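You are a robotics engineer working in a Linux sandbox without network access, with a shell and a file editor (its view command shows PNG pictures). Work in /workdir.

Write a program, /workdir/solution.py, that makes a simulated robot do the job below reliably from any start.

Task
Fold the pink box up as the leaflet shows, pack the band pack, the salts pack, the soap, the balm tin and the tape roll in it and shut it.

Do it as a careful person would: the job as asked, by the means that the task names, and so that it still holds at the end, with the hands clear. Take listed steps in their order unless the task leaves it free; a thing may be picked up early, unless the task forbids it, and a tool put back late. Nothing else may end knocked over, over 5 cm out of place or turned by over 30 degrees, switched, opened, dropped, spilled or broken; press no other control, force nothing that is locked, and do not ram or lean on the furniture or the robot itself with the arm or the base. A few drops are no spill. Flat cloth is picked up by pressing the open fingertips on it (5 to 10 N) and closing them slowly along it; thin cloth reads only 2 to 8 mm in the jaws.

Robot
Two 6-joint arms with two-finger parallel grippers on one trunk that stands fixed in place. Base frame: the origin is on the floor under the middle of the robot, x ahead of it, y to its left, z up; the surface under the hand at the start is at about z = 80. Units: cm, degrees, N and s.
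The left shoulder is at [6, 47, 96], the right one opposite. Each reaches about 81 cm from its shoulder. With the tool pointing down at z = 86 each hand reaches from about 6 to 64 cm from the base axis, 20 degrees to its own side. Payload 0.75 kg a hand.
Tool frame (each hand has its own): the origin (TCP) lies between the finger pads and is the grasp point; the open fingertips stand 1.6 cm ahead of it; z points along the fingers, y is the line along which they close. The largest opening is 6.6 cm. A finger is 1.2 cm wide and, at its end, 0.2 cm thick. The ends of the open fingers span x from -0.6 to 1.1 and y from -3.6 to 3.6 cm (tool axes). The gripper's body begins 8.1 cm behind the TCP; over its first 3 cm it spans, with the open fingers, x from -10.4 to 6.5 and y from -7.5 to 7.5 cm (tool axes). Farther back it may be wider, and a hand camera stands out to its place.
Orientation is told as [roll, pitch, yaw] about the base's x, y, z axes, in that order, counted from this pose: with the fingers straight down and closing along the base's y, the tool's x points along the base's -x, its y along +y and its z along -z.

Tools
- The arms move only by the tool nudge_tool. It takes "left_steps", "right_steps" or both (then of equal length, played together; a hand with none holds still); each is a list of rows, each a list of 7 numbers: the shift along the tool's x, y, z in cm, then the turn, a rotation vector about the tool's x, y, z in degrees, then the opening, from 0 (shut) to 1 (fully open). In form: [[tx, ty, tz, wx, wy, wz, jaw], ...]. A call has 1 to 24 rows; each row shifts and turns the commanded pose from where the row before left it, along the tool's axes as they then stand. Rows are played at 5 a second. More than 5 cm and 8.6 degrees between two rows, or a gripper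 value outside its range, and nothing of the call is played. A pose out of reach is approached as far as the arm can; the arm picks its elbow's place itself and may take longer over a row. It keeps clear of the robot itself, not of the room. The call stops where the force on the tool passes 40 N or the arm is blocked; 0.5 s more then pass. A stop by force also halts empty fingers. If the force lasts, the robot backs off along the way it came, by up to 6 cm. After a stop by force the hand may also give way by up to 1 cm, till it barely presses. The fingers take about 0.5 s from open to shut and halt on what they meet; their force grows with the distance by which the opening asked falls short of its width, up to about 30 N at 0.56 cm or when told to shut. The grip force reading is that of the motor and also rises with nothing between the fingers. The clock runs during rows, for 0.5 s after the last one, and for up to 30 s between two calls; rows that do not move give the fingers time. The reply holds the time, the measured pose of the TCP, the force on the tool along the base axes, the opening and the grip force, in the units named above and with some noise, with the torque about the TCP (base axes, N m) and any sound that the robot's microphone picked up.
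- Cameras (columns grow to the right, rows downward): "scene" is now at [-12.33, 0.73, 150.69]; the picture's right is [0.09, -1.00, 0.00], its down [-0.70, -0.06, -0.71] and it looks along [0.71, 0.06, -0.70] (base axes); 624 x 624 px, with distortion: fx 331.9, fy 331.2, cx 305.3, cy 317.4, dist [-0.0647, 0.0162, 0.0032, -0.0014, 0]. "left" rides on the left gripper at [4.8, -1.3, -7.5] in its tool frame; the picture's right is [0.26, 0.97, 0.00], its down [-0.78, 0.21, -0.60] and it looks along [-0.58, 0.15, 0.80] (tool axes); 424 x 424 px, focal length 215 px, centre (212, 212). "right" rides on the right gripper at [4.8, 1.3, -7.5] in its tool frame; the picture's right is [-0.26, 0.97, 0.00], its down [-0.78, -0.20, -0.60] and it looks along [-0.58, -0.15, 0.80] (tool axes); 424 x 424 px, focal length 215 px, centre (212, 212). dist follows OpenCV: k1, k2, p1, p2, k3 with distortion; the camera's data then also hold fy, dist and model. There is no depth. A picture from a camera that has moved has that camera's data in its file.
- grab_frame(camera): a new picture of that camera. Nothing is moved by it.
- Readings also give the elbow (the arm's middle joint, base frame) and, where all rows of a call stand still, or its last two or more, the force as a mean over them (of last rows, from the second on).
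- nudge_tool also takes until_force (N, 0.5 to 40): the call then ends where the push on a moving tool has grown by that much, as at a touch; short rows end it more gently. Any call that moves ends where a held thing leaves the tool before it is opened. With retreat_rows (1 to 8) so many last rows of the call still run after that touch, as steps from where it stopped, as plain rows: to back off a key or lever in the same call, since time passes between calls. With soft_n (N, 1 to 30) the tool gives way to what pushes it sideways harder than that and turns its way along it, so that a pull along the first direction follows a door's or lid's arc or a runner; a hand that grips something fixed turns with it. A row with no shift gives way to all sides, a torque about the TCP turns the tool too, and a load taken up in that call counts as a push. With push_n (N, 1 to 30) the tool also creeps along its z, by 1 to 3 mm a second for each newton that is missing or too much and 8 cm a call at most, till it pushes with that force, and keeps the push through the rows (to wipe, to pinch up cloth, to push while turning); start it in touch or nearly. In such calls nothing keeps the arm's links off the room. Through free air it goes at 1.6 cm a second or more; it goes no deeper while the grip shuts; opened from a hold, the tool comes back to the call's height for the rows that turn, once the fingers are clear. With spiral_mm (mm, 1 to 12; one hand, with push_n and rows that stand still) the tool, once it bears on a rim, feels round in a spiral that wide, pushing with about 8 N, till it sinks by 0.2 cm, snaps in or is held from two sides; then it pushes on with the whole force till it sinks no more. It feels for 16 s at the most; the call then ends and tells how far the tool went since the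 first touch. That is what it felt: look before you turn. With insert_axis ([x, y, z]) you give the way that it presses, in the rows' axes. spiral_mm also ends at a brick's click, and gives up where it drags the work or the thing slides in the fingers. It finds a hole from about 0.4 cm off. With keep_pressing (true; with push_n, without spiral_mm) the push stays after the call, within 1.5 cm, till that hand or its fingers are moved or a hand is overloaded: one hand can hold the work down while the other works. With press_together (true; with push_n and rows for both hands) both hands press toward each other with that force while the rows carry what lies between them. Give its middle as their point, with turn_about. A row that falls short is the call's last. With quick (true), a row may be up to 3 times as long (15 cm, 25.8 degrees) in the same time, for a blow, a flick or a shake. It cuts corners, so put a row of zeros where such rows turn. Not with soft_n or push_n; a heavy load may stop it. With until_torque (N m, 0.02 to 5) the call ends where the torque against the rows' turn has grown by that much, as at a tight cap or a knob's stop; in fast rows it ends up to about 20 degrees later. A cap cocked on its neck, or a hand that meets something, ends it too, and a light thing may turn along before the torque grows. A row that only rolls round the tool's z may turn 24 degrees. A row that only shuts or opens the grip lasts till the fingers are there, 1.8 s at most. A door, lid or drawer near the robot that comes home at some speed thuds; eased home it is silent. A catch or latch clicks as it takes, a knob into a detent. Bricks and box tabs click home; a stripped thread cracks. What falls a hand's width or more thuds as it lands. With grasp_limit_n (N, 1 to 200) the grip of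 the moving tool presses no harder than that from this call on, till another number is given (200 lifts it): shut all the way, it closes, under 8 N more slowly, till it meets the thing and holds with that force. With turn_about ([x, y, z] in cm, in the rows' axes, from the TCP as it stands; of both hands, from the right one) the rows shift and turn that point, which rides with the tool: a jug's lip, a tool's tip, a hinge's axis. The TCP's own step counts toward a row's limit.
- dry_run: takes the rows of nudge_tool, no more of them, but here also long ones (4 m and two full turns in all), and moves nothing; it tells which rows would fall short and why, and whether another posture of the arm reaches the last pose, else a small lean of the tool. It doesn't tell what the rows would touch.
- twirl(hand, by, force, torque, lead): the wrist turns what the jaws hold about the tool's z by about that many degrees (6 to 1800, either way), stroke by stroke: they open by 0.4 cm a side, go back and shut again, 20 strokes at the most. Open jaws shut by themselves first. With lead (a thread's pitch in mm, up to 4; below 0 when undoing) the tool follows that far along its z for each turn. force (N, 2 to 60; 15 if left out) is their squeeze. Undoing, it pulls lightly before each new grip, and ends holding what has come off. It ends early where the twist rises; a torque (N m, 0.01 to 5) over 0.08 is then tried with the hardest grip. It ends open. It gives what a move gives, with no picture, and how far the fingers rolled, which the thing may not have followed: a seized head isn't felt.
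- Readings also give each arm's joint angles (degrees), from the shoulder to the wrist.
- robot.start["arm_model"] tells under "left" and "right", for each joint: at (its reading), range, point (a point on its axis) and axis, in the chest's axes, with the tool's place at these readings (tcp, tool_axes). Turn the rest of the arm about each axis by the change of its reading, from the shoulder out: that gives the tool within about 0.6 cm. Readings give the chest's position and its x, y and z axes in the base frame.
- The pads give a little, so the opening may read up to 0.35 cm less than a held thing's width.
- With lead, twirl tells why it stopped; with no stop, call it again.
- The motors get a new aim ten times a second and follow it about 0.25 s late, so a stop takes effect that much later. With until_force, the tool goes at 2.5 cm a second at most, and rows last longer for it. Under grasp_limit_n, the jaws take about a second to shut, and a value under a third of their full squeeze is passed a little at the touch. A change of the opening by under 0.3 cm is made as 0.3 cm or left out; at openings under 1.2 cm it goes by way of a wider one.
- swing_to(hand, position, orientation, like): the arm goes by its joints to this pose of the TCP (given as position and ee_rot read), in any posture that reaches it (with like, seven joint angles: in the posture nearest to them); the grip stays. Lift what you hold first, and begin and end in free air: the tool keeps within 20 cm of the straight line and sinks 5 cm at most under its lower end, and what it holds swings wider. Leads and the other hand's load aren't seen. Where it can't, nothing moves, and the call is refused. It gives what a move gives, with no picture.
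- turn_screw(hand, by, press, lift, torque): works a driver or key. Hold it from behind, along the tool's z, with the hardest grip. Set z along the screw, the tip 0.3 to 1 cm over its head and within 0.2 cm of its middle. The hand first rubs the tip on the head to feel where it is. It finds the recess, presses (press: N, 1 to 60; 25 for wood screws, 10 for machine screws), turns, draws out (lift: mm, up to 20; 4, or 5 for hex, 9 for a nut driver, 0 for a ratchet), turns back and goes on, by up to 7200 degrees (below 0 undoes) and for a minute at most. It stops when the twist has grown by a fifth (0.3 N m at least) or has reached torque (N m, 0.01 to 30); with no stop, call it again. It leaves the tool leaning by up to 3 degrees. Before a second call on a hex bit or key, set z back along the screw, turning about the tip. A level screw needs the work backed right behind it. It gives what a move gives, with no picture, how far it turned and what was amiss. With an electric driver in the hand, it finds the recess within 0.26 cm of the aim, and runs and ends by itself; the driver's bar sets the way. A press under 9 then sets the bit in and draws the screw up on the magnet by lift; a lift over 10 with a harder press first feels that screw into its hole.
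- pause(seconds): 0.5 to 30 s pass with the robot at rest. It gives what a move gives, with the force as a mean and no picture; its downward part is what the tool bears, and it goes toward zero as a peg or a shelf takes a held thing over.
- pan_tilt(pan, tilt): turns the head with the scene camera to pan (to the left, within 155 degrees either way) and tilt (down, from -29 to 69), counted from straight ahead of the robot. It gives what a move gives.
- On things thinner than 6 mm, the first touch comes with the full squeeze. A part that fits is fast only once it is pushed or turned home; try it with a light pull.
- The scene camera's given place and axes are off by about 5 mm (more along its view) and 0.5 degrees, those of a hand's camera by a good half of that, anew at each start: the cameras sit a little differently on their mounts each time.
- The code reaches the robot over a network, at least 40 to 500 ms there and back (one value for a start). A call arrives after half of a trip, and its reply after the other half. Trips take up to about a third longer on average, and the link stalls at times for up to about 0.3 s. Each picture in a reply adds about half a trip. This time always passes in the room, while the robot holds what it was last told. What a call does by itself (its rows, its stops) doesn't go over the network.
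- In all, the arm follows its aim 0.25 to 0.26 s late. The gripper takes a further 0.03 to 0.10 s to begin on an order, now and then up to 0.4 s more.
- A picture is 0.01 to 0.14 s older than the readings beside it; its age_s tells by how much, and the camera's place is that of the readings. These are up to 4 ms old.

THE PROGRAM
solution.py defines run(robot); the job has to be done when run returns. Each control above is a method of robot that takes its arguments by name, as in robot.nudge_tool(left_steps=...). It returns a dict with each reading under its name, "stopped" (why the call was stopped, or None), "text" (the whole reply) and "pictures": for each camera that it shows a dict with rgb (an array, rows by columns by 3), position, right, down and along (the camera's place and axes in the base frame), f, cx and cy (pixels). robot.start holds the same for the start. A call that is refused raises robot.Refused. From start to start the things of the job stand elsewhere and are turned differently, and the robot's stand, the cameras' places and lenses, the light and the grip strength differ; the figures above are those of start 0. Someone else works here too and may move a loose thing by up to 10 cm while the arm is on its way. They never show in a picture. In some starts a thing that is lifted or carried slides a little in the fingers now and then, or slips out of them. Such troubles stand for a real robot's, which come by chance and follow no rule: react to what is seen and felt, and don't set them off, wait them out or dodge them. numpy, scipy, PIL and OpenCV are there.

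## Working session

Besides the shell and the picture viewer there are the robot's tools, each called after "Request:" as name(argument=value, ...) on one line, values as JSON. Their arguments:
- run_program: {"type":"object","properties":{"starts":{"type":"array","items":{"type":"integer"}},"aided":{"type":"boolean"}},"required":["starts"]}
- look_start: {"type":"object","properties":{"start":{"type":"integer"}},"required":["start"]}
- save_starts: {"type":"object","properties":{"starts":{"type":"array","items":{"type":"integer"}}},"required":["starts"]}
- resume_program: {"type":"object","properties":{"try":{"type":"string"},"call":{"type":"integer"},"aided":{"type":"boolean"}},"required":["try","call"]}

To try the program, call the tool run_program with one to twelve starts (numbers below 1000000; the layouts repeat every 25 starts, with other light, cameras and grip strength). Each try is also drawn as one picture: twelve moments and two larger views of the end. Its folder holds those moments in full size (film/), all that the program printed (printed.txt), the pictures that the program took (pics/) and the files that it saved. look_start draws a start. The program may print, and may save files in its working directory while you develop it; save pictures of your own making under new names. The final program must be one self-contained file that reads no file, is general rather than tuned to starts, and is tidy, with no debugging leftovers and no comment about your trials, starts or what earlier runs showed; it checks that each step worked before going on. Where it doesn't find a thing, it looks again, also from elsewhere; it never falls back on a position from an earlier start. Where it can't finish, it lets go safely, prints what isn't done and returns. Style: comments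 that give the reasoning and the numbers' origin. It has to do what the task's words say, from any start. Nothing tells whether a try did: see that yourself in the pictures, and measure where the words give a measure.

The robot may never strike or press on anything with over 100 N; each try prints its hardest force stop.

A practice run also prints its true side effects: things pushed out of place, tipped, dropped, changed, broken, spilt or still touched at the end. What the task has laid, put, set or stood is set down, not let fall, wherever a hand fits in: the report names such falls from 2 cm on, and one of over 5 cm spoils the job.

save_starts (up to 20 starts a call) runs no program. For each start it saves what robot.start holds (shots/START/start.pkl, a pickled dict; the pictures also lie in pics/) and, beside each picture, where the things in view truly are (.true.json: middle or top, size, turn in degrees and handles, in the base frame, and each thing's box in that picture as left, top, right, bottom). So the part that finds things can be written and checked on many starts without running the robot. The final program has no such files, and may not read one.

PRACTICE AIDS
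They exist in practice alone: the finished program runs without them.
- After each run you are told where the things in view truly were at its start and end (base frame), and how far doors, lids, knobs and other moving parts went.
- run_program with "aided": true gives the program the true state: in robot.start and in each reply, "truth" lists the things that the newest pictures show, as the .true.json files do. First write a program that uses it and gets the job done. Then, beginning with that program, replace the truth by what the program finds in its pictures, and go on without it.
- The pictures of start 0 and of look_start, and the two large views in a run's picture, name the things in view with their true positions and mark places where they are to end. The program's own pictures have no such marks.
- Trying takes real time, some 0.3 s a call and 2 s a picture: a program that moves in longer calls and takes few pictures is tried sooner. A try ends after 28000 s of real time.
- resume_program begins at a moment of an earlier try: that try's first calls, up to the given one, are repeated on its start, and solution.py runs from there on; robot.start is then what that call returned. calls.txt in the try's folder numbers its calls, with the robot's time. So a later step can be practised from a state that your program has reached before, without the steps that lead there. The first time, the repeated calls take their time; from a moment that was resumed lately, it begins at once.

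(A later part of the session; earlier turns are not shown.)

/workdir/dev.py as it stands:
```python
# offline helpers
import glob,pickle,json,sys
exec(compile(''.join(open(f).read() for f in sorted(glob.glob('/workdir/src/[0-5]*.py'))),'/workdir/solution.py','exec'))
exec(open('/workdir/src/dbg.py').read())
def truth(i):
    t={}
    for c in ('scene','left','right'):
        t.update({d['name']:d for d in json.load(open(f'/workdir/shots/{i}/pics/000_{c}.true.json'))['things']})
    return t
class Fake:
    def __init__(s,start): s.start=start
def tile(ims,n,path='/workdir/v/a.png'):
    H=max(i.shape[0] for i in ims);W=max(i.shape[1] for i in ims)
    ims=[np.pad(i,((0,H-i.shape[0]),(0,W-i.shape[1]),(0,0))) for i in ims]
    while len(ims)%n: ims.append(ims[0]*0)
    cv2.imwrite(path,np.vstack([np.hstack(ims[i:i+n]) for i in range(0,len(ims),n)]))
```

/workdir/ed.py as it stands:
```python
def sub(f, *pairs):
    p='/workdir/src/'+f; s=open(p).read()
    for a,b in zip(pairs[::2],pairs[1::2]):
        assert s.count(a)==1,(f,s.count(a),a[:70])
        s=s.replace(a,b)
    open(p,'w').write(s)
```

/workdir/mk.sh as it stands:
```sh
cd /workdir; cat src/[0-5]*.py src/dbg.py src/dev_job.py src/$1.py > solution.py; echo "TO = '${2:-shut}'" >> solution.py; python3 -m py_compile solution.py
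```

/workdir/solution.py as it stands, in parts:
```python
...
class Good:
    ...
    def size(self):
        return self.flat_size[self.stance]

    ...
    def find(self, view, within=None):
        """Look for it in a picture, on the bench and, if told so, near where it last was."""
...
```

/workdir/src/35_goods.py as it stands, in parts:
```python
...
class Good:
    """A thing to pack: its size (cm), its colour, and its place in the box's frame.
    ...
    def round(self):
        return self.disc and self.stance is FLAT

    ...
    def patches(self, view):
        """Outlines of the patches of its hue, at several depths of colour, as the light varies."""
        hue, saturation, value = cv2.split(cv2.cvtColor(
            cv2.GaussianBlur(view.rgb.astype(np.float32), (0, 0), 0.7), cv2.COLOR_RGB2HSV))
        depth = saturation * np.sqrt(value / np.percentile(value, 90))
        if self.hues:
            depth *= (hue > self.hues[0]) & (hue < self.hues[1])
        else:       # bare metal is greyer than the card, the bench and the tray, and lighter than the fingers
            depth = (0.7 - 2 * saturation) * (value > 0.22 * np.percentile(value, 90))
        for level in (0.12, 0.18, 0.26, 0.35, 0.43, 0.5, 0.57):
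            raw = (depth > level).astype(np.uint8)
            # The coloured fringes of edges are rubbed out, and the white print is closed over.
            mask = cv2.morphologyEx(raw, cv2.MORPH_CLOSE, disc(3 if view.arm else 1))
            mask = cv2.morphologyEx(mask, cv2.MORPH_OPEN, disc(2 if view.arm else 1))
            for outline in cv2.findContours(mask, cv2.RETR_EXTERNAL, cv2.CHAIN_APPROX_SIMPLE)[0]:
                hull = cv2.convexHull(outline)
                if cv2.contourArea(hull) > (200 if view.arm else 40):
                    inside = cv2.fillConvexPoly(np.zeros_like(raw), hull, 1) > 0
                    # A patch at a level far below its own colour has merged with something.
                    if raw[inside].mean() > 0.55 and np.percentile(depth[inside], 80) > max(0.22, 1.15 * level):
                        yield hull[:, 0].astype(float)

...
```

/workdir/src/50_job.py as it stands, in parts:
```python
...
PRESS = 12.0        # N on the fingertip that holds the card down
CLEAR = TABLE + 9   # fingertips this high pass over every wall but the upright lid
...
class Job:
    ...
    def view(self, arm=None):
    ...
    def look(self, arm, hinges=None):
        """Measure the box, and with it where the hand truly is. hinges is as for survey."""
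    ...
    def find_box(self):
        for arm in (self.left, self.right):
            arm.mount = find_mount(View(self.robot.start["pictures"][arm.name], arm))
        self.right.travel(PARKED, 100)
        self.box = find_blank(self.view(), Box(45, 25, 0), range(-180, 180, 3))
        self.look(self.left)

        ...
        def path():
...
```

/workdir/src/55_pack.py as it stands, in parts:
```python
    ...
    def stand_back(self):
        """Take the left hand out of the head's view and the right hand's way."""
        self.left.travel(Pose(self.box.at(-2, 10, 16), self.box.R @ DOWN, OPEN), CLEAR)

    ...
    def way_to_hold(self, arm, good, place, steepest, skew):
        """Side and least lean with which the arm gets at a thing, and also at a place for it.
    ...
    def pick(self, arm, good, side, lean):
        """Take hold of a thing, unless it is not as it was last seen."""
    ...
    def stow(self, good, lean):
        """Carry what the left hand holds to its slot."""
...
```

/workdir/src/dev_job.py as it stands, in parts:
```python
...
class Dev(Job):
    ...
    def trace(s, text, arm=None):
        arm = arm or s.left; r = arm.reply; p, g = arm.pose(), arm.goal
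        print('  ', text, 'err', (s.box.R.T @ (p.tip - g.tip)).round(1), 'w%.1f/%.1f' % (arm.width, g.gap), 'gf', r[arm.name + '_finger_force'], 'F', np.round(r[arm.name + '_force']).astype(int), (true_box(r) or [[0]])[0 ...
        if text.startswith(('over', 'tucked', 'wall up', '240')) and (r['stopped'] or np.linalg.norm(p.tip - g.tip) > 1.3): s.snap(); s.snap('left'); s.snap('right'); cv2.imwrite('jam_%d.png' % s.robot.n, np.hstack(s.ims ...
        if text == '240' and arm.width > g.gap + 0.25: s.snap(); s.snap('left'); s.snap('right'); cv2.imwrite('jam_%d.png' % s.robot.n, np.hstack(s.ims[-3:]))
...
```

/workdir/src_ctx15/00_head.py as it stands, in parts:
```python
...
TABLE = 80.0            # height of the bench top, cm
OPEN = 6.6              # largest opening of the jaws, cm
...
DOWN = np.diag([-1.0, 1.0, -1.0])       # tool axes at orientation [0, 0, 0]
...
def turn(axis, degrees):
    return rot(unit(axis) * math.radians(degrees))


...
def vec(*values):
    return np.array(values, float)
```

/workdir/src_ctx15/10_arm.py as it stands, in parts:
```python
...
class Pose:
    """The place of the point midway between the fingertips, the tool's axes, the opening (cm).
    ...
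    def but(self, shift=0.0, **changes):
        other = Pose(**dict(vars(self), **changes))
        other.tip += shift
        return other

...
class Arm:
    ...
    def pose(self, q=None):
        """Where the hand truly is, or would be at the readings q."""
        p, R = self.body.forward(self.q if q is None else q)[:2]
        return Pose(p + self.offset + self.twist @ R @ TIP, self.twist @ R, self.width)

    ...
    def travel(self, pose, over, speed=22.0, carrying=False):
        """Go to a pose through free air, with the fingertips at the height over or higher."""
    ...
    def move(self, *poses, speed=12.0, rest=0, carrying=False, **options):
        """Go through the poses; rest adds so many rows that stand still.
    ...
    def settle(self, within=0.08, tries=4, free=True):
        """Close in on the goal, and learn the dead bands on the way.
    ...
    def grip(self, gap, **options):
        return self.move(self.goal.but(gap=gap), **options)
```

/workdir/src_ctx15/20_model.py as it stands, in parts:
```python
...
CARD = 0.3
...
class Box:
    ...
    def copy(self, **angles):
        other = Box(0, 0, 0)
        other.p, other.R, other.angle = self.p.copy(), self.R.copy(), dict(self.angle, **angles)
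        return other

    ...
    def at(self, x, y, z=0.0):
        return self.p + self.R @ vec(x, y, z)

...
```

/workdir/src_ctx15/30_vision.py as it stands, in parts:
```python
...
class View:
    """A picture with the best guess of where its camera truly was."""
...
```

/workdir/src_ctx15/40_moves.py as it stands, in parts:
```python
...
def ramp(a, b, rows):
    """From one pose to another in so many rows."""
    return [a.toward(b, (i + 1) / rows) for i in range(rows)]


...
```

View /workdir/runs/093_start302/sheet.png

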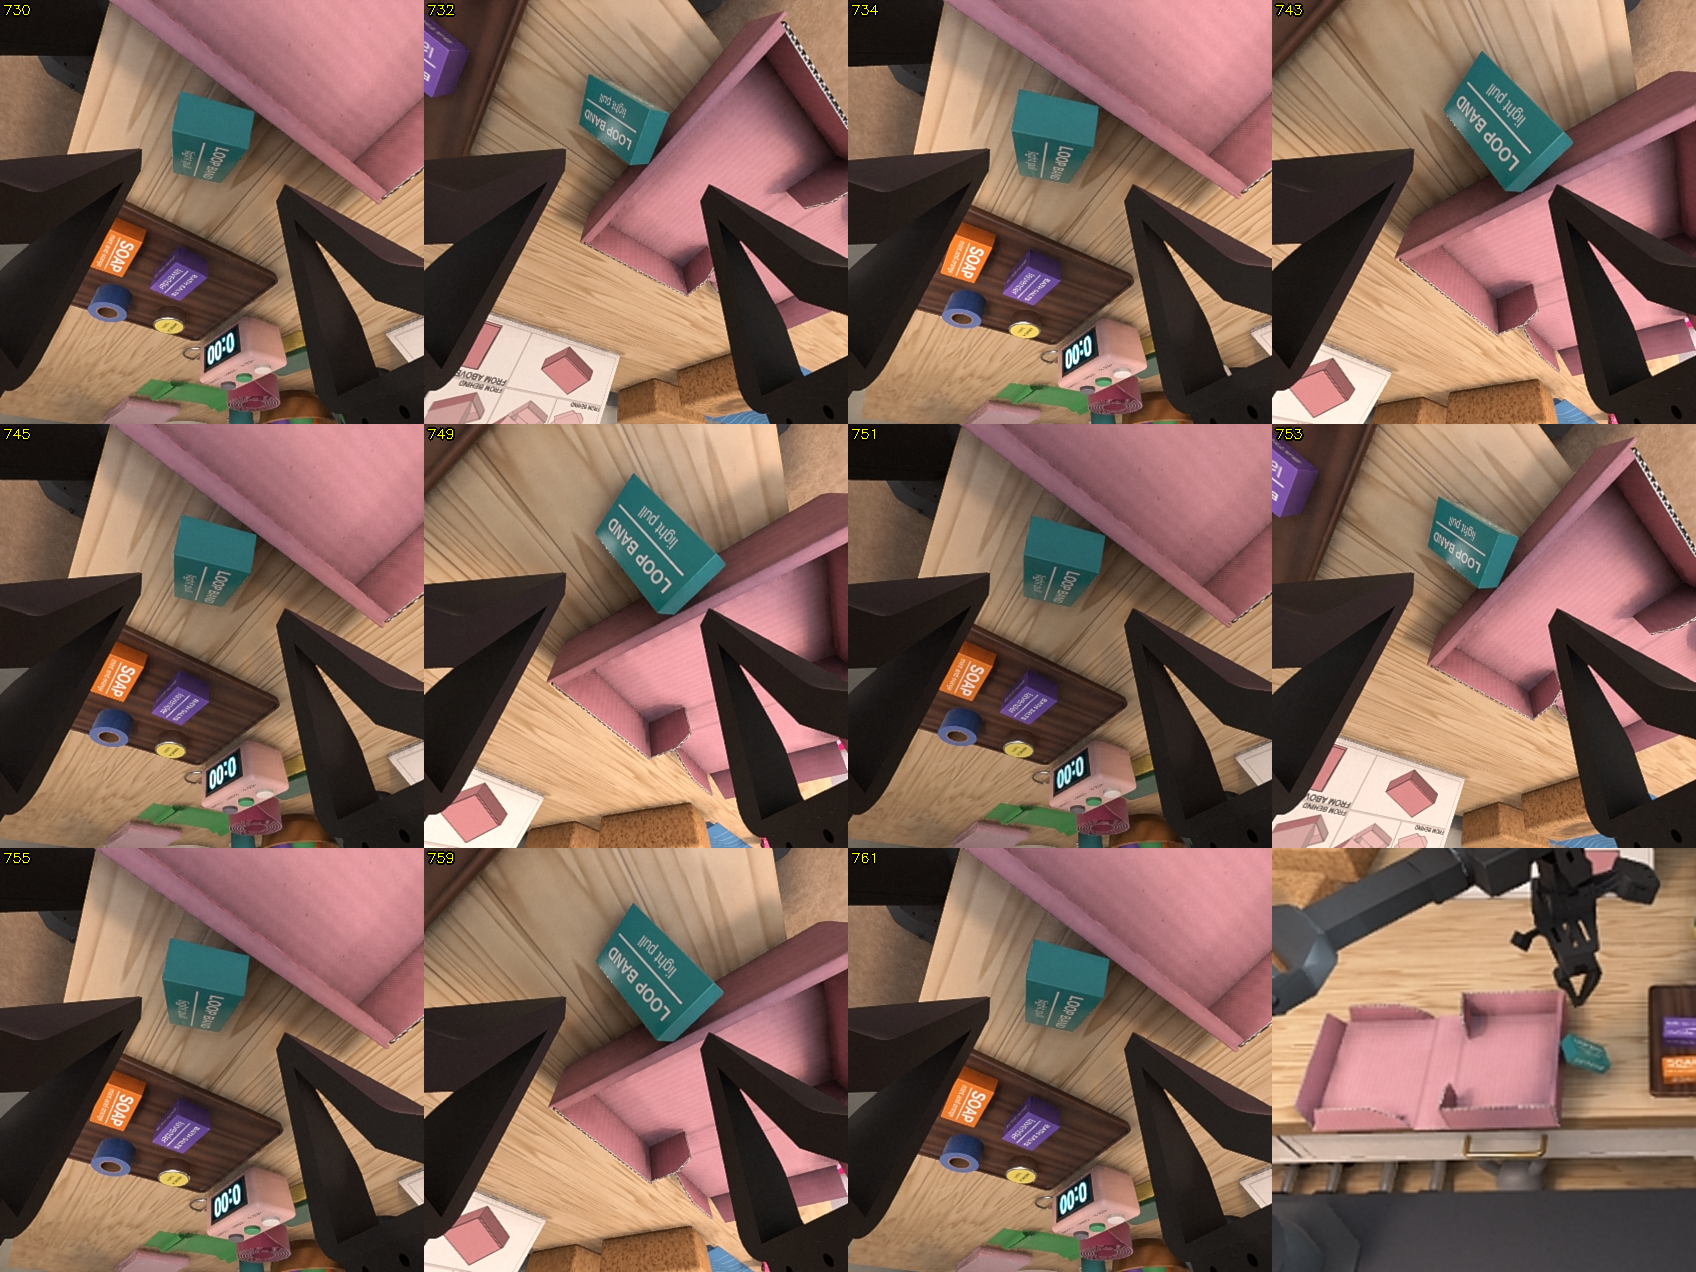

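```bash
cd /workdir && sed -n 1,60p src/20_model.py; ls -dt runs/* | head -40 | tr '\n' ' '; cat src/x23.py; grep -n -A14 "def ramp" src/40_moves.py; grep -n -i -B1 -A6 "FINGER =" src/30_vision.py
```

```text
# ---------------------------------------------------------------- the blank

# The blank in its own frame, in cm, measured on pictures of it: the origin is under the
# middle of the floor, y points to the lid and x along the front wall. Panels that come
# in pairs end in "-" or "+" after the sign of their x.
CARD = 0.3
HALF_X, FRONT_Y, BACK_Y = 11.15, -8.17, 8.15        # the creases round the floor
WALL = 4.9
EAR_Y, TOP_Y, INNER_Y, INNER_END = 7.83, -13.07, -13.73, -18.5
LID_Y, LID_X, FLAP_Y, FLAP_END, WING_END = 13.06, 10.78, 28.35, 32.4, 14.9


class Panel:
    """A stiff panel. Its outline starts with the two ends of its crease."""

    def __init__(self, parent, outline, joined=(), marks=()):
        self.parent, self.outline = parent, np.array(outline, float)
        a, b = self.outline[:2]
        along = unit(b - a)
        out = vec(-along[1], along[0])
        if out @ (self.outline.mean(0) - a) < 0:
            out = -out
        self.pivot = vec(*(a + b) / 2, CARD / 2)
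        self.out = vec(*out, 0)
        self.axis = np.cross(self.out, Z)       # a positive angle lifts the panel
        self.length = ((self.outline - a) @ out).max()
        self.hull = cv2.convexHull(self.outline.astype(np.float32))[:, 0].astype(float)
        # Cut edges, each as two ends and the direction away from the card.
        self.cuts = []
        for i, a in enumerate(self.outline):
            b = self.outline[(i + 1) % len(self.outline)]
            n = unit(vec(b[1] - a[1], a[0] - b[0]))
            if n @ (a - self.outline.mean(0)) < 0:
                n = -n
            if i > 0 and i not in joined:
                self.cuts.append((a, b, n))
        self.cuts += [tuple(np.array(v, float) for v in mark) for mark in marks]


def make_panels():
    def across(x0, y0, x1, y1):
        return [(-x0, y0), (x0, y0), (x1, y1), (-x1, y1)]

    slots = [mark for s in (-1, 1) for mark in (
        ((4.25 * s, -7.37), (7.85 * s, -7.37), (0, -1)),
        ((4.25 * s, -7.82), (7.85 * s, -7.82), (0, 1)))]
    panels = {
        "floor": Panel(None, across(HALF_X, FRONT_Y, HALF_X, BACK_Y), range(4), slots),
        "front": Panel("floor", across(11.28, FRONT_Y, 11.28, TOP_Y), [2]),
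        "top": Panel("front", across(10.8, TOP_Y, 10.78, INNER_Y), [2]),
        "inner": Panel("top", across(10.78, INNER_Y, 10.55, INNER_END), [2], [
            ((x0, y), (x1, y), (0, -1)) for x0, x1, y in (
                (-10.5, -7.9, INNER_END), (-7.5, -4.6, -18.8), (-4.2, 4.2, INNER_END),
                (4.6, 7.5, -18.8), (7.9, 10.5, INNER_END))]),
        "back": Panel("floor", across(11.25, BACK_Y, 11.25, LID_Y), [2]),
        "lid": Panel("back", across(LID_X, LID_Y, LID_X, FLAP_Y), range(4)),
        "flap": Panel("lid", across(10.35, FLAP_Y, 9.2, FLAP_END))}
    for s, tag in ((-1, "-"), (1, "+")):
        def mirrored(*points):
            return [(s * x, y) for x, y in points]
runs/093_start224 runs/093_start219 runs/093_start201 runs/093_start207 runs/093_start208 runs/093_start310 runs/093_start200 runs/093_start211 runs/093_start223 runs/093_start217 runs/093_start302 runs/093_start315 runs/092_start207 runs/092_start218 runs/092_start206 runs/092_start214 runs/092_start111 runs/092_start203 runs/092_start204 runs/092_start208 runs/092_start205 runs/092_start213 runs/092_start209 runs/092_start221 runs/091_start117 runs/090_start117 runs/089_start117 runs/088_start117 runs/088_start111 runs/088_start207 runs/088_start222 runs/088_start210 runs/088_start212 runs/088_start215 runs/088_start119 runs/088_start214 runs/088_start220 runs/088_start202 runs/088_start216 runs/087_start102 def script(J):
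    st = pickle.load(open('/workdir/runs/082_start102/state_front.pkl', 'rb'))
    J.box = Box(39.6, 22.4, 0.3); J.box.angle = dict(st['box'][2]); J.head = st['extra']['head']
    L = J.left; d = st['arms'][0][0]
    for k in ('sights', 'stand', 'twist', 'offset', 'mount'): setattr(L, k, d[k])
    L.body.at = d['body_at']
    M = [m for m in pickle.load(open('/workdir/runs/082_start102/moves.pkl', 'rb')) if m['n'] <= 379]
    for a in (L, J.right):
        m = [m for m in M if m['arm'] == a.name][-1]
        a.q_command, a.learnt, a.adrift = m['qc'], m['learnt'], False; a.command = a.chain.forward(a.q_command)[:2]
        a.goal = a.pose(m['want']).but(press=m['press'], gap=3.0 if a is L else 2.8)
    print(J.likeliest_front([dict(front=a, top=194 - a, inner=0) for a in range(70, 95, 2)]), J.box.p)
    J.box.p += OFF
    J.roll_inner(); print('clicks', L.clicks)
22:def ramp(a, b, rows):
23-    """From one pose to another in so many rows."""
24-    return [a.toward(b, (i + 1) / rows) for i in range(rows)]
25-
26-
27-class Section:
28-    """Hand poses in an upright plane: u runs from the origin along out, v up from the bench.
29-
30-    The fingers close in that plane. side (+1 or -1) says on which side of it the hand's
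31-    camera is, and lean tips the hand out of it, about the line between the fingertips.
32-    """
33-
34-    def __init__(self, origin, out, side=1, lean=0.0):
35-        self.origin, self.out = vec(*origin[:2], TABLE), unit(out * vec(1, 1, 0))
36-        self.axis = np.cross(self.out, Z)
```

```bash
cd /workdir && grep -l "slipped out\|did not get to its place" runs/*/printed.txt | while read f; do echo "== $f"; grep -B3 -A2 "slipped out\|did not get to its place" $f | grep -E "gripped|slipped|did not get|found|STOP" | sed -E 's/ +/ /g; s/ err .* F \[[^]]*\]//' | cut -c1-130; done | head -90
```

```text
== runs/081_start109/printed.txt
 gripped [39.7, 22.1] top=95 inner=84
Trying to pack the goods: the band pack slipped out.
== runs/088_start111/printed.txt
 gripped [40.5, 22.7] top=92
 STOP 604 stopped in row 6 (left hand): the held thing left the tool; the commanded pose is now the measured one
Trying to pack the goods: the soap slipped out.
== runs/088_start222/printed.txt
 gripped [39.9, 22.1] top=91
 STOP 672 stopped in row 12 (left hand): the held thing left the tool; the commanded pose is now the measured one
Trying to pack the goods: the tape roll slipped out.
== runs/092_start208/printed.txt
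 gripped [40.2, 22.1] top=95
 STOP 627 stopped in row 15 (left hand): the held thing left the tool; the commanded pose is now the measured one
Trying to pack the goods: the soap slipped out.
 gripped [40.4, 21.5] top=95
 STOP 666 stopped in row 15 (left hand): the held thing left the tool; the commanded pose is now the measured one
Trying to pack the goods: the balm tin slipped out.
== runs/092_start218/printed.txt
 gripped [40.3, 22.5] top=92
 STOP 663 stopped in row 7 (right hand): the held thing left the tool; the commanded pose is now the measured one
Trying to pack the goods: the soap slipped out.
== runs/093_start200/printed.txt
 gripped [40.8, 18.2] top=95 inner=84
 STOP 764 stopped in row 8 (left hand): the held thing left the tool; the commanded pose is now the measured one
Trying to pack the goods: the tape roll slipped out.
== runs/093_start223/printed.txt
 gripped [40.3, 22.4] 
 STOP 664 stopped in row 8 (right hand): the held thing left the tool; the commanded pose is now the measured one
Trying to pack the goods: the soap slipped out.
```

```bash
cd /workdir && rm -rf src_ctx16 && cp -r src src_ctx16 && cat > src/x26.py <<'E'
def script(J):
    J.find_box(); L = J.left
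    def tr():
        r = J.robot.grab_frame(camera='left'); r2 = J.robot.grab_frame(camera='scene')
        print({d['name']: d['centre'] for d in r['truth'] + r2['truth'] if d['name'] in ('pink box', good.name)})
    for good in (J.goods[2], J.goods[4]):
        J.stand_back(); print(good.find(J.view()), good.p)
        slot = (J.box.at(*good.slot, CARD), J.box.yaw + 180)
        way = J.way_to_hold(L, good, slot, 30, 0)
        if J.pick(L, good, *way): J.stow(good, way[1])
        tr()
        for press, d in ((6, 3 * Y), (3, -3 * Y), (6, -3 * X)):
            top = Pose(vec(*good.p[:2], TABLE + CARD + good.size[2]), DOWN, 3.4 * good.round, PRESS)
            L.travel(top.but(0.9 * Z, press=0), CLEAR); L.settle(0.15, 2)
            L.move(*ramp(L.goal, top, 3)); J.trace('touch')
            top = top.but(np.clip(L.pose().tip[2] - top.tip[2], -0.4, 0.4) * Z, press=press)
            L.move(top, top.but(d), speed=3); J.trace('dragged')
            L.move(L.goal.but(0.8 * Z, press=0), L.goal.but(7 * Z, press=0)); L.grip(OPEN)
            tr(); good.find(J.view(L), within=8)
E
sh mk.sh x26
```

```text
(no output)
```

Request:
run_program(starts=[208], aided=true)

```text
start 208: the program ran to its end; ended at 42 s after 38 calls; force stops 0; side effects: none; picture: runs/094_start208/film.png
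truly, at the start (base frame, cm): pink box middle [45.3, 22.3, 80.1], turned 6.0 degrees; band pack middle [39.4, -18.9, 81.5], turned 179.0 degrees; pink box inside top [45.2, 22.4, 80.3], turned 6.0 degrees; salts pack middle [40.0, -11.5, 81.6], turned 172.0 degrees; soap middle [40.4, -4.2, 81.3], turned 178.0 degrees; balm tin middle [29.8, -14.8, 81.3], turned 176.0 degrees; tape roll middle [30.4, -6.3, 81.6], turned 176.0 degrees; dark goods tray middle [35.3, -11.1, 80.5], turned 176.0 degrees; pink box left side middle [31.7, 20.9, 80.1], turned to 0.0 degrees (shut 90.0, open 0.0); pink box left front ear middle [32.8, 10.2, 80.1], turned to -0.0 degrees (shut 90.0, open 0.0); start key middle [53.1, -14.5, 85.9], slid to -0.0 (shut 0.0, open 0.2); clear key middle [53.1, -18.5, 85.9], slid to -0.0 (shut 0.0, open 0.2); pink box front wall middle [46.4, 11.7, 80.1], turned to -0.0 degrees (shut 90.0, open 0.0); add key middle [53.1, -10.5, 85.9], slid to -0.0 (shut 0.0, open 0.2); pink box left back ear middle [30.7, 31.4, 80.1], turned to 0.0 degrees (shut 90.0, open 0.0); pink box wall top middle [46.6, 8.9, 80.1], turned to -0.0 degrees (shut 90.0, open 0.0)
truly, at the end (base frame, cm): pink box middle [45.3, 22.3, 80.1], turned 6.0 degrees; band pack middle [39.4, -18.9, 81.5], turned 179.0 degrees; pink box inside top [45.2, 22.4, 80.3], turned 6.0 degrees; salts pack middle [40.0, -11.5, 81.6], turned 172.0 degrees; soap middle [40.9, -5.7, 81.3], turned 178.0 degrees; balm tin middle [29.8, -14.8, 81.3], turned 176.0 degrees; tape roll middle [30.4, -6.3, 81.6], turned 176.0 degrees; pink box inner wall middle [46.9, 6.2, 80.1], turned to -0.0 degrees (shut 90.0, open 0.0); pink box wall top middle [46.6, 8.9, 80.1], turned to -0.0 degrees (shut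 90.0, open 0.0); dark goods tray middle [35.3, -11.1, 80.5], turned 176.0 degrees; pink box left front ear middle [32.8, 10.2, 80.1], turned to -0.0 degrees (shut 90.0, open 0.0); add key middle [53.1, -10.5, 85.9], slid to -0.0 (shut 0.0, open 0.2); pink box front wall middle [46.4, 11.7, 80.1], turned to -0.0 degrees (shut 90.0, open 0.0); start key middle [53.1, -14.5, 85.9], slid to -0.0 (shut 0.0, open 0.2); hold timer middle [52.5, -14.5, 82.9], turned -90.0 degrees; clear key middle [53.1, -18.5, 85.9], slid to -0.0 (shut 0.0, open 0.2)
truly, parts that move: pink box left side turns from 90 (shut) to 0 (open) degrees: 0 at the start, 0 to 0 on the way, 0 at the end; pink box left front ear turns from 90 (shut) to 0 (open) degrees: -0 at the start, -0 to -0 on the way, -0 at the end; start key slides from 0 (shut) to 2 (open) mm: -0 at the start, -0 to -0 on the way, -0 at the end; clear key slides from 0 (shut) to 2 (open) mm: -0 at the start, -0 to -0 on the way, -0 at the end; pink box front wall turns from 90 (shut) to 0 (open) degrees: -0 at the start, -0 to -0 on the way, -0 at the end; add key slides from 0 (shut) to 2 (open) mm: -0 at the start, -0 to -0 on the way, -0 at the end; pink box left back ear turns from 90 (shut) to 0 (open) degrees: 0 at the start, 0 to 0 on the way, 0 at the end; pink box wall top turns from 90 (shut) to 0 (open) degrees: -0 at the start, -0 to -0 on the way, -0 at the end
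```

```bash
cd /workdir && grep -v '^ *$' runs/094_start208/printed.txt | cut -c1-200
```

```text
   sync r
   sync l
look 9 l s368/383 h296/319 box [45.6 22.2] 5.7 ([ 0.3 -0.1])  | ERR 
True [41.07 -4.34 80.21]
   found soap [40.75 -4.24 80.32] -2 m0.03 side 179 lean 20  err [-0.1  0.  -0.4] w6.6/6.6 gf 0.1 F [ 2 -3  4] [45.3, 22.3] 
   around err [-0.1  0.5 -0.7] w5.4/5.4 gf 1.4 F [-7 10  8] [45.3, 22.3] 
   gripped err [ 0.4 -0.9  1.5] w2.2/0.0 gf 0.0 F [ 3 -6 -4] [45.3, 22.3] 
{'pink box': [45.3, 22.3, 80.1], 'soap': [40.4, -4.6, 81.3]}
   touch err [-0.9  1.6  0. ] w0.0/0.0 gf 0.1 F [ 4 -4 25] [45.3, 22.3] 
   dragged err [-0.   0.1 -1.8] w0.0/0.0 gf 0.1 F [ 14 -21  -3] [45.3, 22.3] 
{'pink box': [45.3, 22.3, 80.1], 'soap': [40.9, -5.7, 81.3]}
   sync l
Traceback (most recent call last):
  File "solution.py", line 2181, in run
    try: script(J)
         ~~~~~~^^^
  File "solution.py", line 2198, in script
    L.travel(top.but(0.9 * Z, press=0), CLEAR); L.settle(0.15, 2)
    ~~~~~~~~^^^^^^^^^^^^^^^^^^^^^^^^^^^^^^^^^^
  File "solution.py", line 298, in travel
    raise Trouble("a pose is out of the %s arm's reach" % self.name)
<run_path>.Trouble: a pose is out of the left arm's reach
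```

```bash
cd /workdir && python3 - <<'E'
from ed import sub
sub('x26.py', """    for good in (J.goods[2], J.goods[4]):
""", """    for y, s, l in ((-8, -40, 10), (0, 30, 15), (-12, 0, 20)):
        L.travel(Pose(J.box.at(-4, y, 9), turn(Z, s) @ turn(Y, -l) @ DOWN, OPEN), CLEAR); L.settle(0.2); J.look(L)
    for good in (J.goods[2], J.goods[4]):
""", """        if J.pick(L, good, *way): J.stow(good, way[1])
""", """        if not any(J.pick(L, good, *way) for _ in range(3)): continue
        J.stow(good, way[1])
""", "DOWN, 3.4 *", "turn(Y, -10) @ DOWN, 3.4 *")
E
sh mk.sh x26
```

```text
(no output)
```

Request:
run_program(starts=[208], aided=true)

```text
start 208: the program ran to its end; ended at 124 s after 121 calls; force stops 0; side effects: none; picture: runs/095_start208/film.png
truly, at the start (base frame, cm): pink box middle [45.3, 22.3, 80.1], turned 6.0 degrees; band pack middle [39.4, -18.9, 81.5], turned 179.0 degrees; pink box inside top [45.2, 22.4, 80.3], turned 6.0 degrees; salts pack middle [40.0, -11.5, 81.6], turned 172.0 degrees; soap middle [40.4, -4.2, 81.3], turned 178.0 degrees; balm tin middle [29.8, -14.8, 81.3], turned 176.0 degrees; tape roll middle [30.4, -6.3, 81.6], turned 176.0 degrees; dark goods tray middle [35.3, -11.1, 80.5], turned 176.0 degrees; pink box left side middle [31.7, 20.9, 80.1], turned to 0.0 degrees (shut 90.0, open 0.0); pink box left front ear middle [32.8, 10.2, 80.1], turned to -0.0 degrees (shut 90.0, open 0.0); start key middle [53.1, -14.5, 85.9], slid to -0.0 (shut 0.0, open 0.2); clear key middle [53.1, -18.5, 85.9], slid to -0.0 (shut 0.0, open 0.2); pink box front wall middle [46.4, 11.7, 80.1], turned to -0.0 degrees (shut 90.0, open 0.0); add key middle [53.1, -10.5, 85.9], slid to -0.0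 (shut 0.0, open 0.2); pink box left back ear middle [30.7, 31.4, 80.1], turned to 0.0 degrees (shut 90.0, open 0.0); pink box wall top middle [46.6, 8.9, 80.1], turned to -0.0 degrees (shut 90.0, open 0.0)
truly, at the end (base frame, cm): pink box middle [44.6, 22.4, 80.1], turned 6.0 degrees; band pack middle [39.4, -18.9, 81.5], turned 179.0 degrees; pink box inside top [44.6, 22.6, 80.3], turned 6.0 degrees; salts pack middle [40.0, -11.5, 81.6], turned 172.0 degrees; soap middle [46.5, 25.9, 81.2], turned -169.0 degrees; balm tin middle [29.8, -14.8, 81.3], turned 176.0 degrees; tape roll middle [49.1, 20.0, 81.5], turned -112.0 degrees; pink box front wall middle [45.7, 11.8, 80.2], turned to 0.0 degrees (shut 90.0, open 0.0); pink box right side middle [58.2, 23.8, 80.2], turned to 0.0 degrees (shut 90.0, open 0.0); pink box wall top middle [46.0, 9.1, 80.2], turned to 0.0 degrees (shut 90.0, open 0.0); pink box right front ear middle [59.3, 13.1, 80.2], turned to 0.0 degrees (shut 90.0, open 0.0); pink box inner wall middle [46.3, 6.3, 80.2], turned to 0.0 degrees (shut 90.0, open 0.0); pink box back wall middle [43.5, 33.0, 80.2], turned to 0.0 degrees (shut 90.0, open 0.0); pink box right back ear middle [57.1, 34.3, 80.2], turned to 0.0 degrees (shut 90.0, open 0.0); pink box left side middle [31.1, 21.0, 80.2], turned to 0.0 degrees (shut 90.0, open 0.0); pink box left front ear middle [32.2, 10.3, 80.2], turned to 0.0 degrees (shut 90.0, open 0.0)
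truly, parts that move: pink box left side turns from 90 (shut) to 0 (open) degrees: 0 at the start, 0 to 0 on the way, 0 at the end; pink box left front ear turns from 90 (shut) to 0 (open) degrees: -0 at the start, -0 to -0 on the way, 0 at the end; start key slides from 0 (shut) to 2 (open) mm: -0 at the start, -0 to -0 on the way, -0 at the end; clear key slides from 0 (shut) to 2 (open) mm: -0 at the start, -0 to -0 on the way, -0 at the end; pink box front wall turns from 90 (shut) to 0 (open) degrees: -0 at the start, -0 to -0 on the way, 0 at the end; add key slides from 0 (shut) to 2 (open) mm: -0 at the start, -0 to -0 on the way, -0 at the end; pink box left back ear turns from 90 (shut) to 0 (open) degrees: 0 at the start, 0 to 0 on the way, 0 at the end; pink box wall top turns from 90 (shut) to 0 (open) degrees: -0 at the start, -0 to -0 on the way, 0 at the end
```

```bash
cd /workdir && grep -v '^ *$' runs/095_start208/printed.txt | cut -c1-170
```

```text
   sync r
   sync l
look 9 l s368/383 h296/319 box [45.6 22.3] 5.7 ([ 0.3 -0. ])  | ERR 
look 12 l s340/350 h106/122 box [45.6 22.3] 5.8 ([ 0.3 -0. ])  | ERR 
look 15 l s323/334 h153/180 box [45.6 22.3] 5.8 ([ 0.3 -0. ])  | ERR 
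look 22 l s327/339 h118/159 box [45.6 22.3] 5.8 ([ 0.3 -0. ])  | ERR 
True [41.07 -4.31 80.21]
   found soap [40.93 -4.29 80.36] -2 m0.03 side 179 lean 20  err [ 0.  -0.  -0.2] w6.6/6.6 gf 0.0 F [ 3 -5  4] [45.3, 22.3] 
   around err [ 0.1 -0.1 -0.3] w5.4/5.4 gf 0.1 F [-11  19   1] [45.3, 22.3] 
   gripped err [ 0.  -0.1  0.3] w3.5/0.0 gf 8.2 F [ 1 -2 -1] [45.3, 22.3] 
look 33 l s367/384 h112/140 box [45.6 22.3] 5.8 ([ 0.3 -0. ])  | ERR 
   down err [-0.  -0.1  0.3] w3.5/0.0 gf 8.0 F [ 0 -1 10] [45.3, 22.2] 
   packed True [ 4.19  2.79 -0.01] err [-0.1 -0.1 -0.2] w6.6/6.6 gf 0.1 F [-9  6  0] [45.3, 22.2] 
{'pink box': [45.3, 22.2, 80.1], 'soap': [48.8, 25.5, 81.2]}
   touch err [-0.2  0.3 -0. ] w0.0/0.0 gf 25.1 F [ 3 -2 21] [45.3, 22.2] 
   dragged err [-0.6 -0.7  0. ] w0.0/0.0 gf 25.0 F [10 -9  5] [45.2, 22.8] 
{'pink box': [45.2, 23.0, 80.1], 'soap': [48.7, 27.5, 81.2]}
   touch err [-0.3  0.1 -0. ] w2.3/0.0 gf 4.6 F [ 1  1 19] [45.2, 23.0] 
   dragged err [0.2 0.3 0. ] w0.0/0.0 gf 14.6 F [-10   9   5] [45.5, 22.3] 
{'pink box': [45.5, 22.3, 80.1], 'soap': [49.1, 25.3, 81.2]}
   touch err [-0.3  0.1 -0.1] w0.1/0.0 gf 2.0 F [ 5 -2 21] [45.5, 22.3] 
   dragged err [0.3 0.1 0.1] w0.0/0.0 gf 0.1 F [12 -4  5] [44.7, 22.4] 
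{'pink box': [44.6, 22.4, 80.1], 'soap': [46.7, 25.4, 81.2]}
True [30.93 -6.44 80.29]
   found tape roll [30.7  -6.47 80.44] 1 m0.05 side 115 lean 5  err [-0.1  0.2 -0.7] w6.6/6.6 gf 0.0 F [-7 18 -1] [44.6, 22.4] 
   around err [ 0.3 -0.  -0. ] w6.6/6.4 gf 0.0 F [  7 -13  -3] [44.6, 22.4] 
   gripped err [ 0.1 -0.2  0.3] w4.6/0.0 gf 8.8 F [  8 -19   1] [44.6, 22.4] 
look 83 l s394/401 h104/129 box [45.  22.4] 5.8 ([0.4 0. ])  | ERR 
   down err [ 0.1 -0.   0.4] w4.6/0.0 gf 8.4 F [-1  0 11] [44.6, 22.4] 
   packed True [ 6.39 -2.71  0.22] err [ 0.  -0.1 -0. ] w6.6/6.6 gf 0.1 F [-12   8  -3] [44.6, 22.4] 
{'pink box': [44.6, 22.4, 80.1], 'tape roll': [51.2, 20.5, 81.5]}
   touch err [-0.4 -0.  -0. ] w3.3/3.4 gf 0.0 F [ 4 -5 21] [44.6, 22.4] 
   dragged err [-0.4 -0.5  0.1] w3.3/3.4 gf 0.0 F [11 -9  6] [44.6, 22.4] 
{'pink box': [44.6, 22.4, 80.1], 'tape roll': [51.3, 23.0, 81.5]}
   touch err [-0.2  0.2 -0. ] w3.4/3.4 gf 0.1 F [ 5 -1 22] [44.6, 22.4] 
   dragged err [0.1 0.3 0. ] w3.4/3.4 gf 0.7 F [-10   9   4] [44.6, 22.4] 
{'pink box': [44.6, 22.4, 80.1], 'tape roll': [51.6, 20.0, 81.5]}
   touch err [-0.3  0.  -0. ] w3.3/3.4 gf 0.4 F [-2 -1 22] [44.6, 22.4] 
   dragged err [0.3 0.1 0. ] w3.3/3.4 gf 0.0 F [13 -6  4] [44.6, 22.4] 
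{'pink box': [44.6, 22.4, 80.1], 'tape roll': [49.1, 20.0, 81.5]}
```

```bash
cd /workdir && python3 - <<'E'
from ed import sub
sub('35_goods.py', "depth = (0.7 - 2 * saturation) * (value", "depth = 2.2 * (np.median(saturation) - saturation) * (value")
E
cat > t_bare.py <<'E'
exec(open('dev.py').read())
from multiprocessing import Pool
import os
def load(f):
    j=json.load(open(f[:-4]+'.json')); j['rgb']=cv2.imread(f)[...,::-1].copy(); v=View(j); v.arm='scene' not in f; return v
def g(f):
    v=load(f); o=[]
    for lid in (False,True):
        b=Good('t',(4.4+.3*lid,4.4+.3*lid,1.9),None,(0,0),lid)
        o.append((b.p.round(1).tolist(),round(float(b.misfit),2)) if b.find(v) and b.misfit<0.2 else None)
    return (f[5:].replace('/pics',''),*o) if any(o) else None
F=[f for r in sys.argv[1:] for f in sorted(glob.glob('runs/%s/pics/*.png'%r)) if 560<int(os.path.basename(f).split('_')[0])<730]
print(len(F))
for r in Pool(8).map(g,F):
    if r: print(*r)
E
nproc; time python3 t_bare.py '093_start211' '092_start208' | cut -c1-120; python3 t_bare.py '093_start20[01]' '093_start3*' '092_start21*' | cut -c1-120 | head -50
```

```text
2
72
093_start211/707_left.png None ([39.2, 5.6, 80.3], 0.03)
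093_start211/709_left.png ([39.9, 4.7, 80.3], 0.02) ([39.9, 4.7, 80.3], 0.02)
093_start211/712_left.png ([39.6, 5.9, 80.3], 0.04) ([39.5, 5.9, 80.3], 0.07)
093_start211/716_left.png None ([42.2, 4.7, 80.4], 0.07)
093_start211/721_left.png None ([39.2, 5.6, 80.3], 0.04)
093_start211/723_left.png ([39.9, 4.8, 80.3], 0.03) ([39.9, 4.7, 80.3], 0.02)
093_start211/726_left.png ([39.6, 5.9, 80.3], 0.04) ([39.5, 5.9, 80.2], 0.08)
092_start208/615_right.png None ([61.4, -25.3, 80.1], 0.17)
092_start208/709_left.png ([40.9, 19.3, 80.1], 0.09) ([40.4, 19.3, 80.3], 0.1)
092_start208/711_left.png ([40.7, 18.5, 80.2], 0.04) ([40.7, 18.5, 80.3], 0.03)
092_start208/716_left.png ([39.6, 18.4, 80.3], 0.13) ([39.6, 18.2, 80.2], 0.08)
092_start208/719_right.png None ([57.1, -22.5, 80.1], 0.11)
307
093_start200/699_left.png None ([31.7, -18.2, 80.4], 0.15)
093_start201/566_left.png None ([29.9, -7.5, 80.6], 0.15)
093_start201/617_left.png None ([30.0, -7.5, 80.6], 0.18)
093_start302/675_left.png None ([41.3, -20.2, 80.4], 0.1)
093_start302/698_left.png None ([41.2, -19.8, 80.5], 0.11)
093_start310/579_left.png ([47.8, -15.9, 80.5], 0.2) None
093_start310/636_scene.png None ([15.5, 43.1, 80.3], 0.17)
093_start310/637_left.png None ([40.8, -15.8, 80.2], 0.19)
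093_start310/645_left.png None ([40.7, -14.8, 80.4], 0.19)
093_start315/567_left.png None ([41.7, -5.0, 80.9], 0.19)
092_start213/574_left.png None ([36.9, -7.4, 80.7], 0.18)
092_start214/619_left.png None ([39.7, -18.5, 80.2], 0.14)
092_start214/637_left.png None ([39.7, -17.1, 80.8], 0.16)
092_start214/662_scene.png None ([61.2, 33.7, 80.3], 0.11)
092_start218/601_scene.png None ([44.2, 28.2, 80.2], 0.17)
real	0m4.820s
user	0m8.189s
sys	0m0.474s
```

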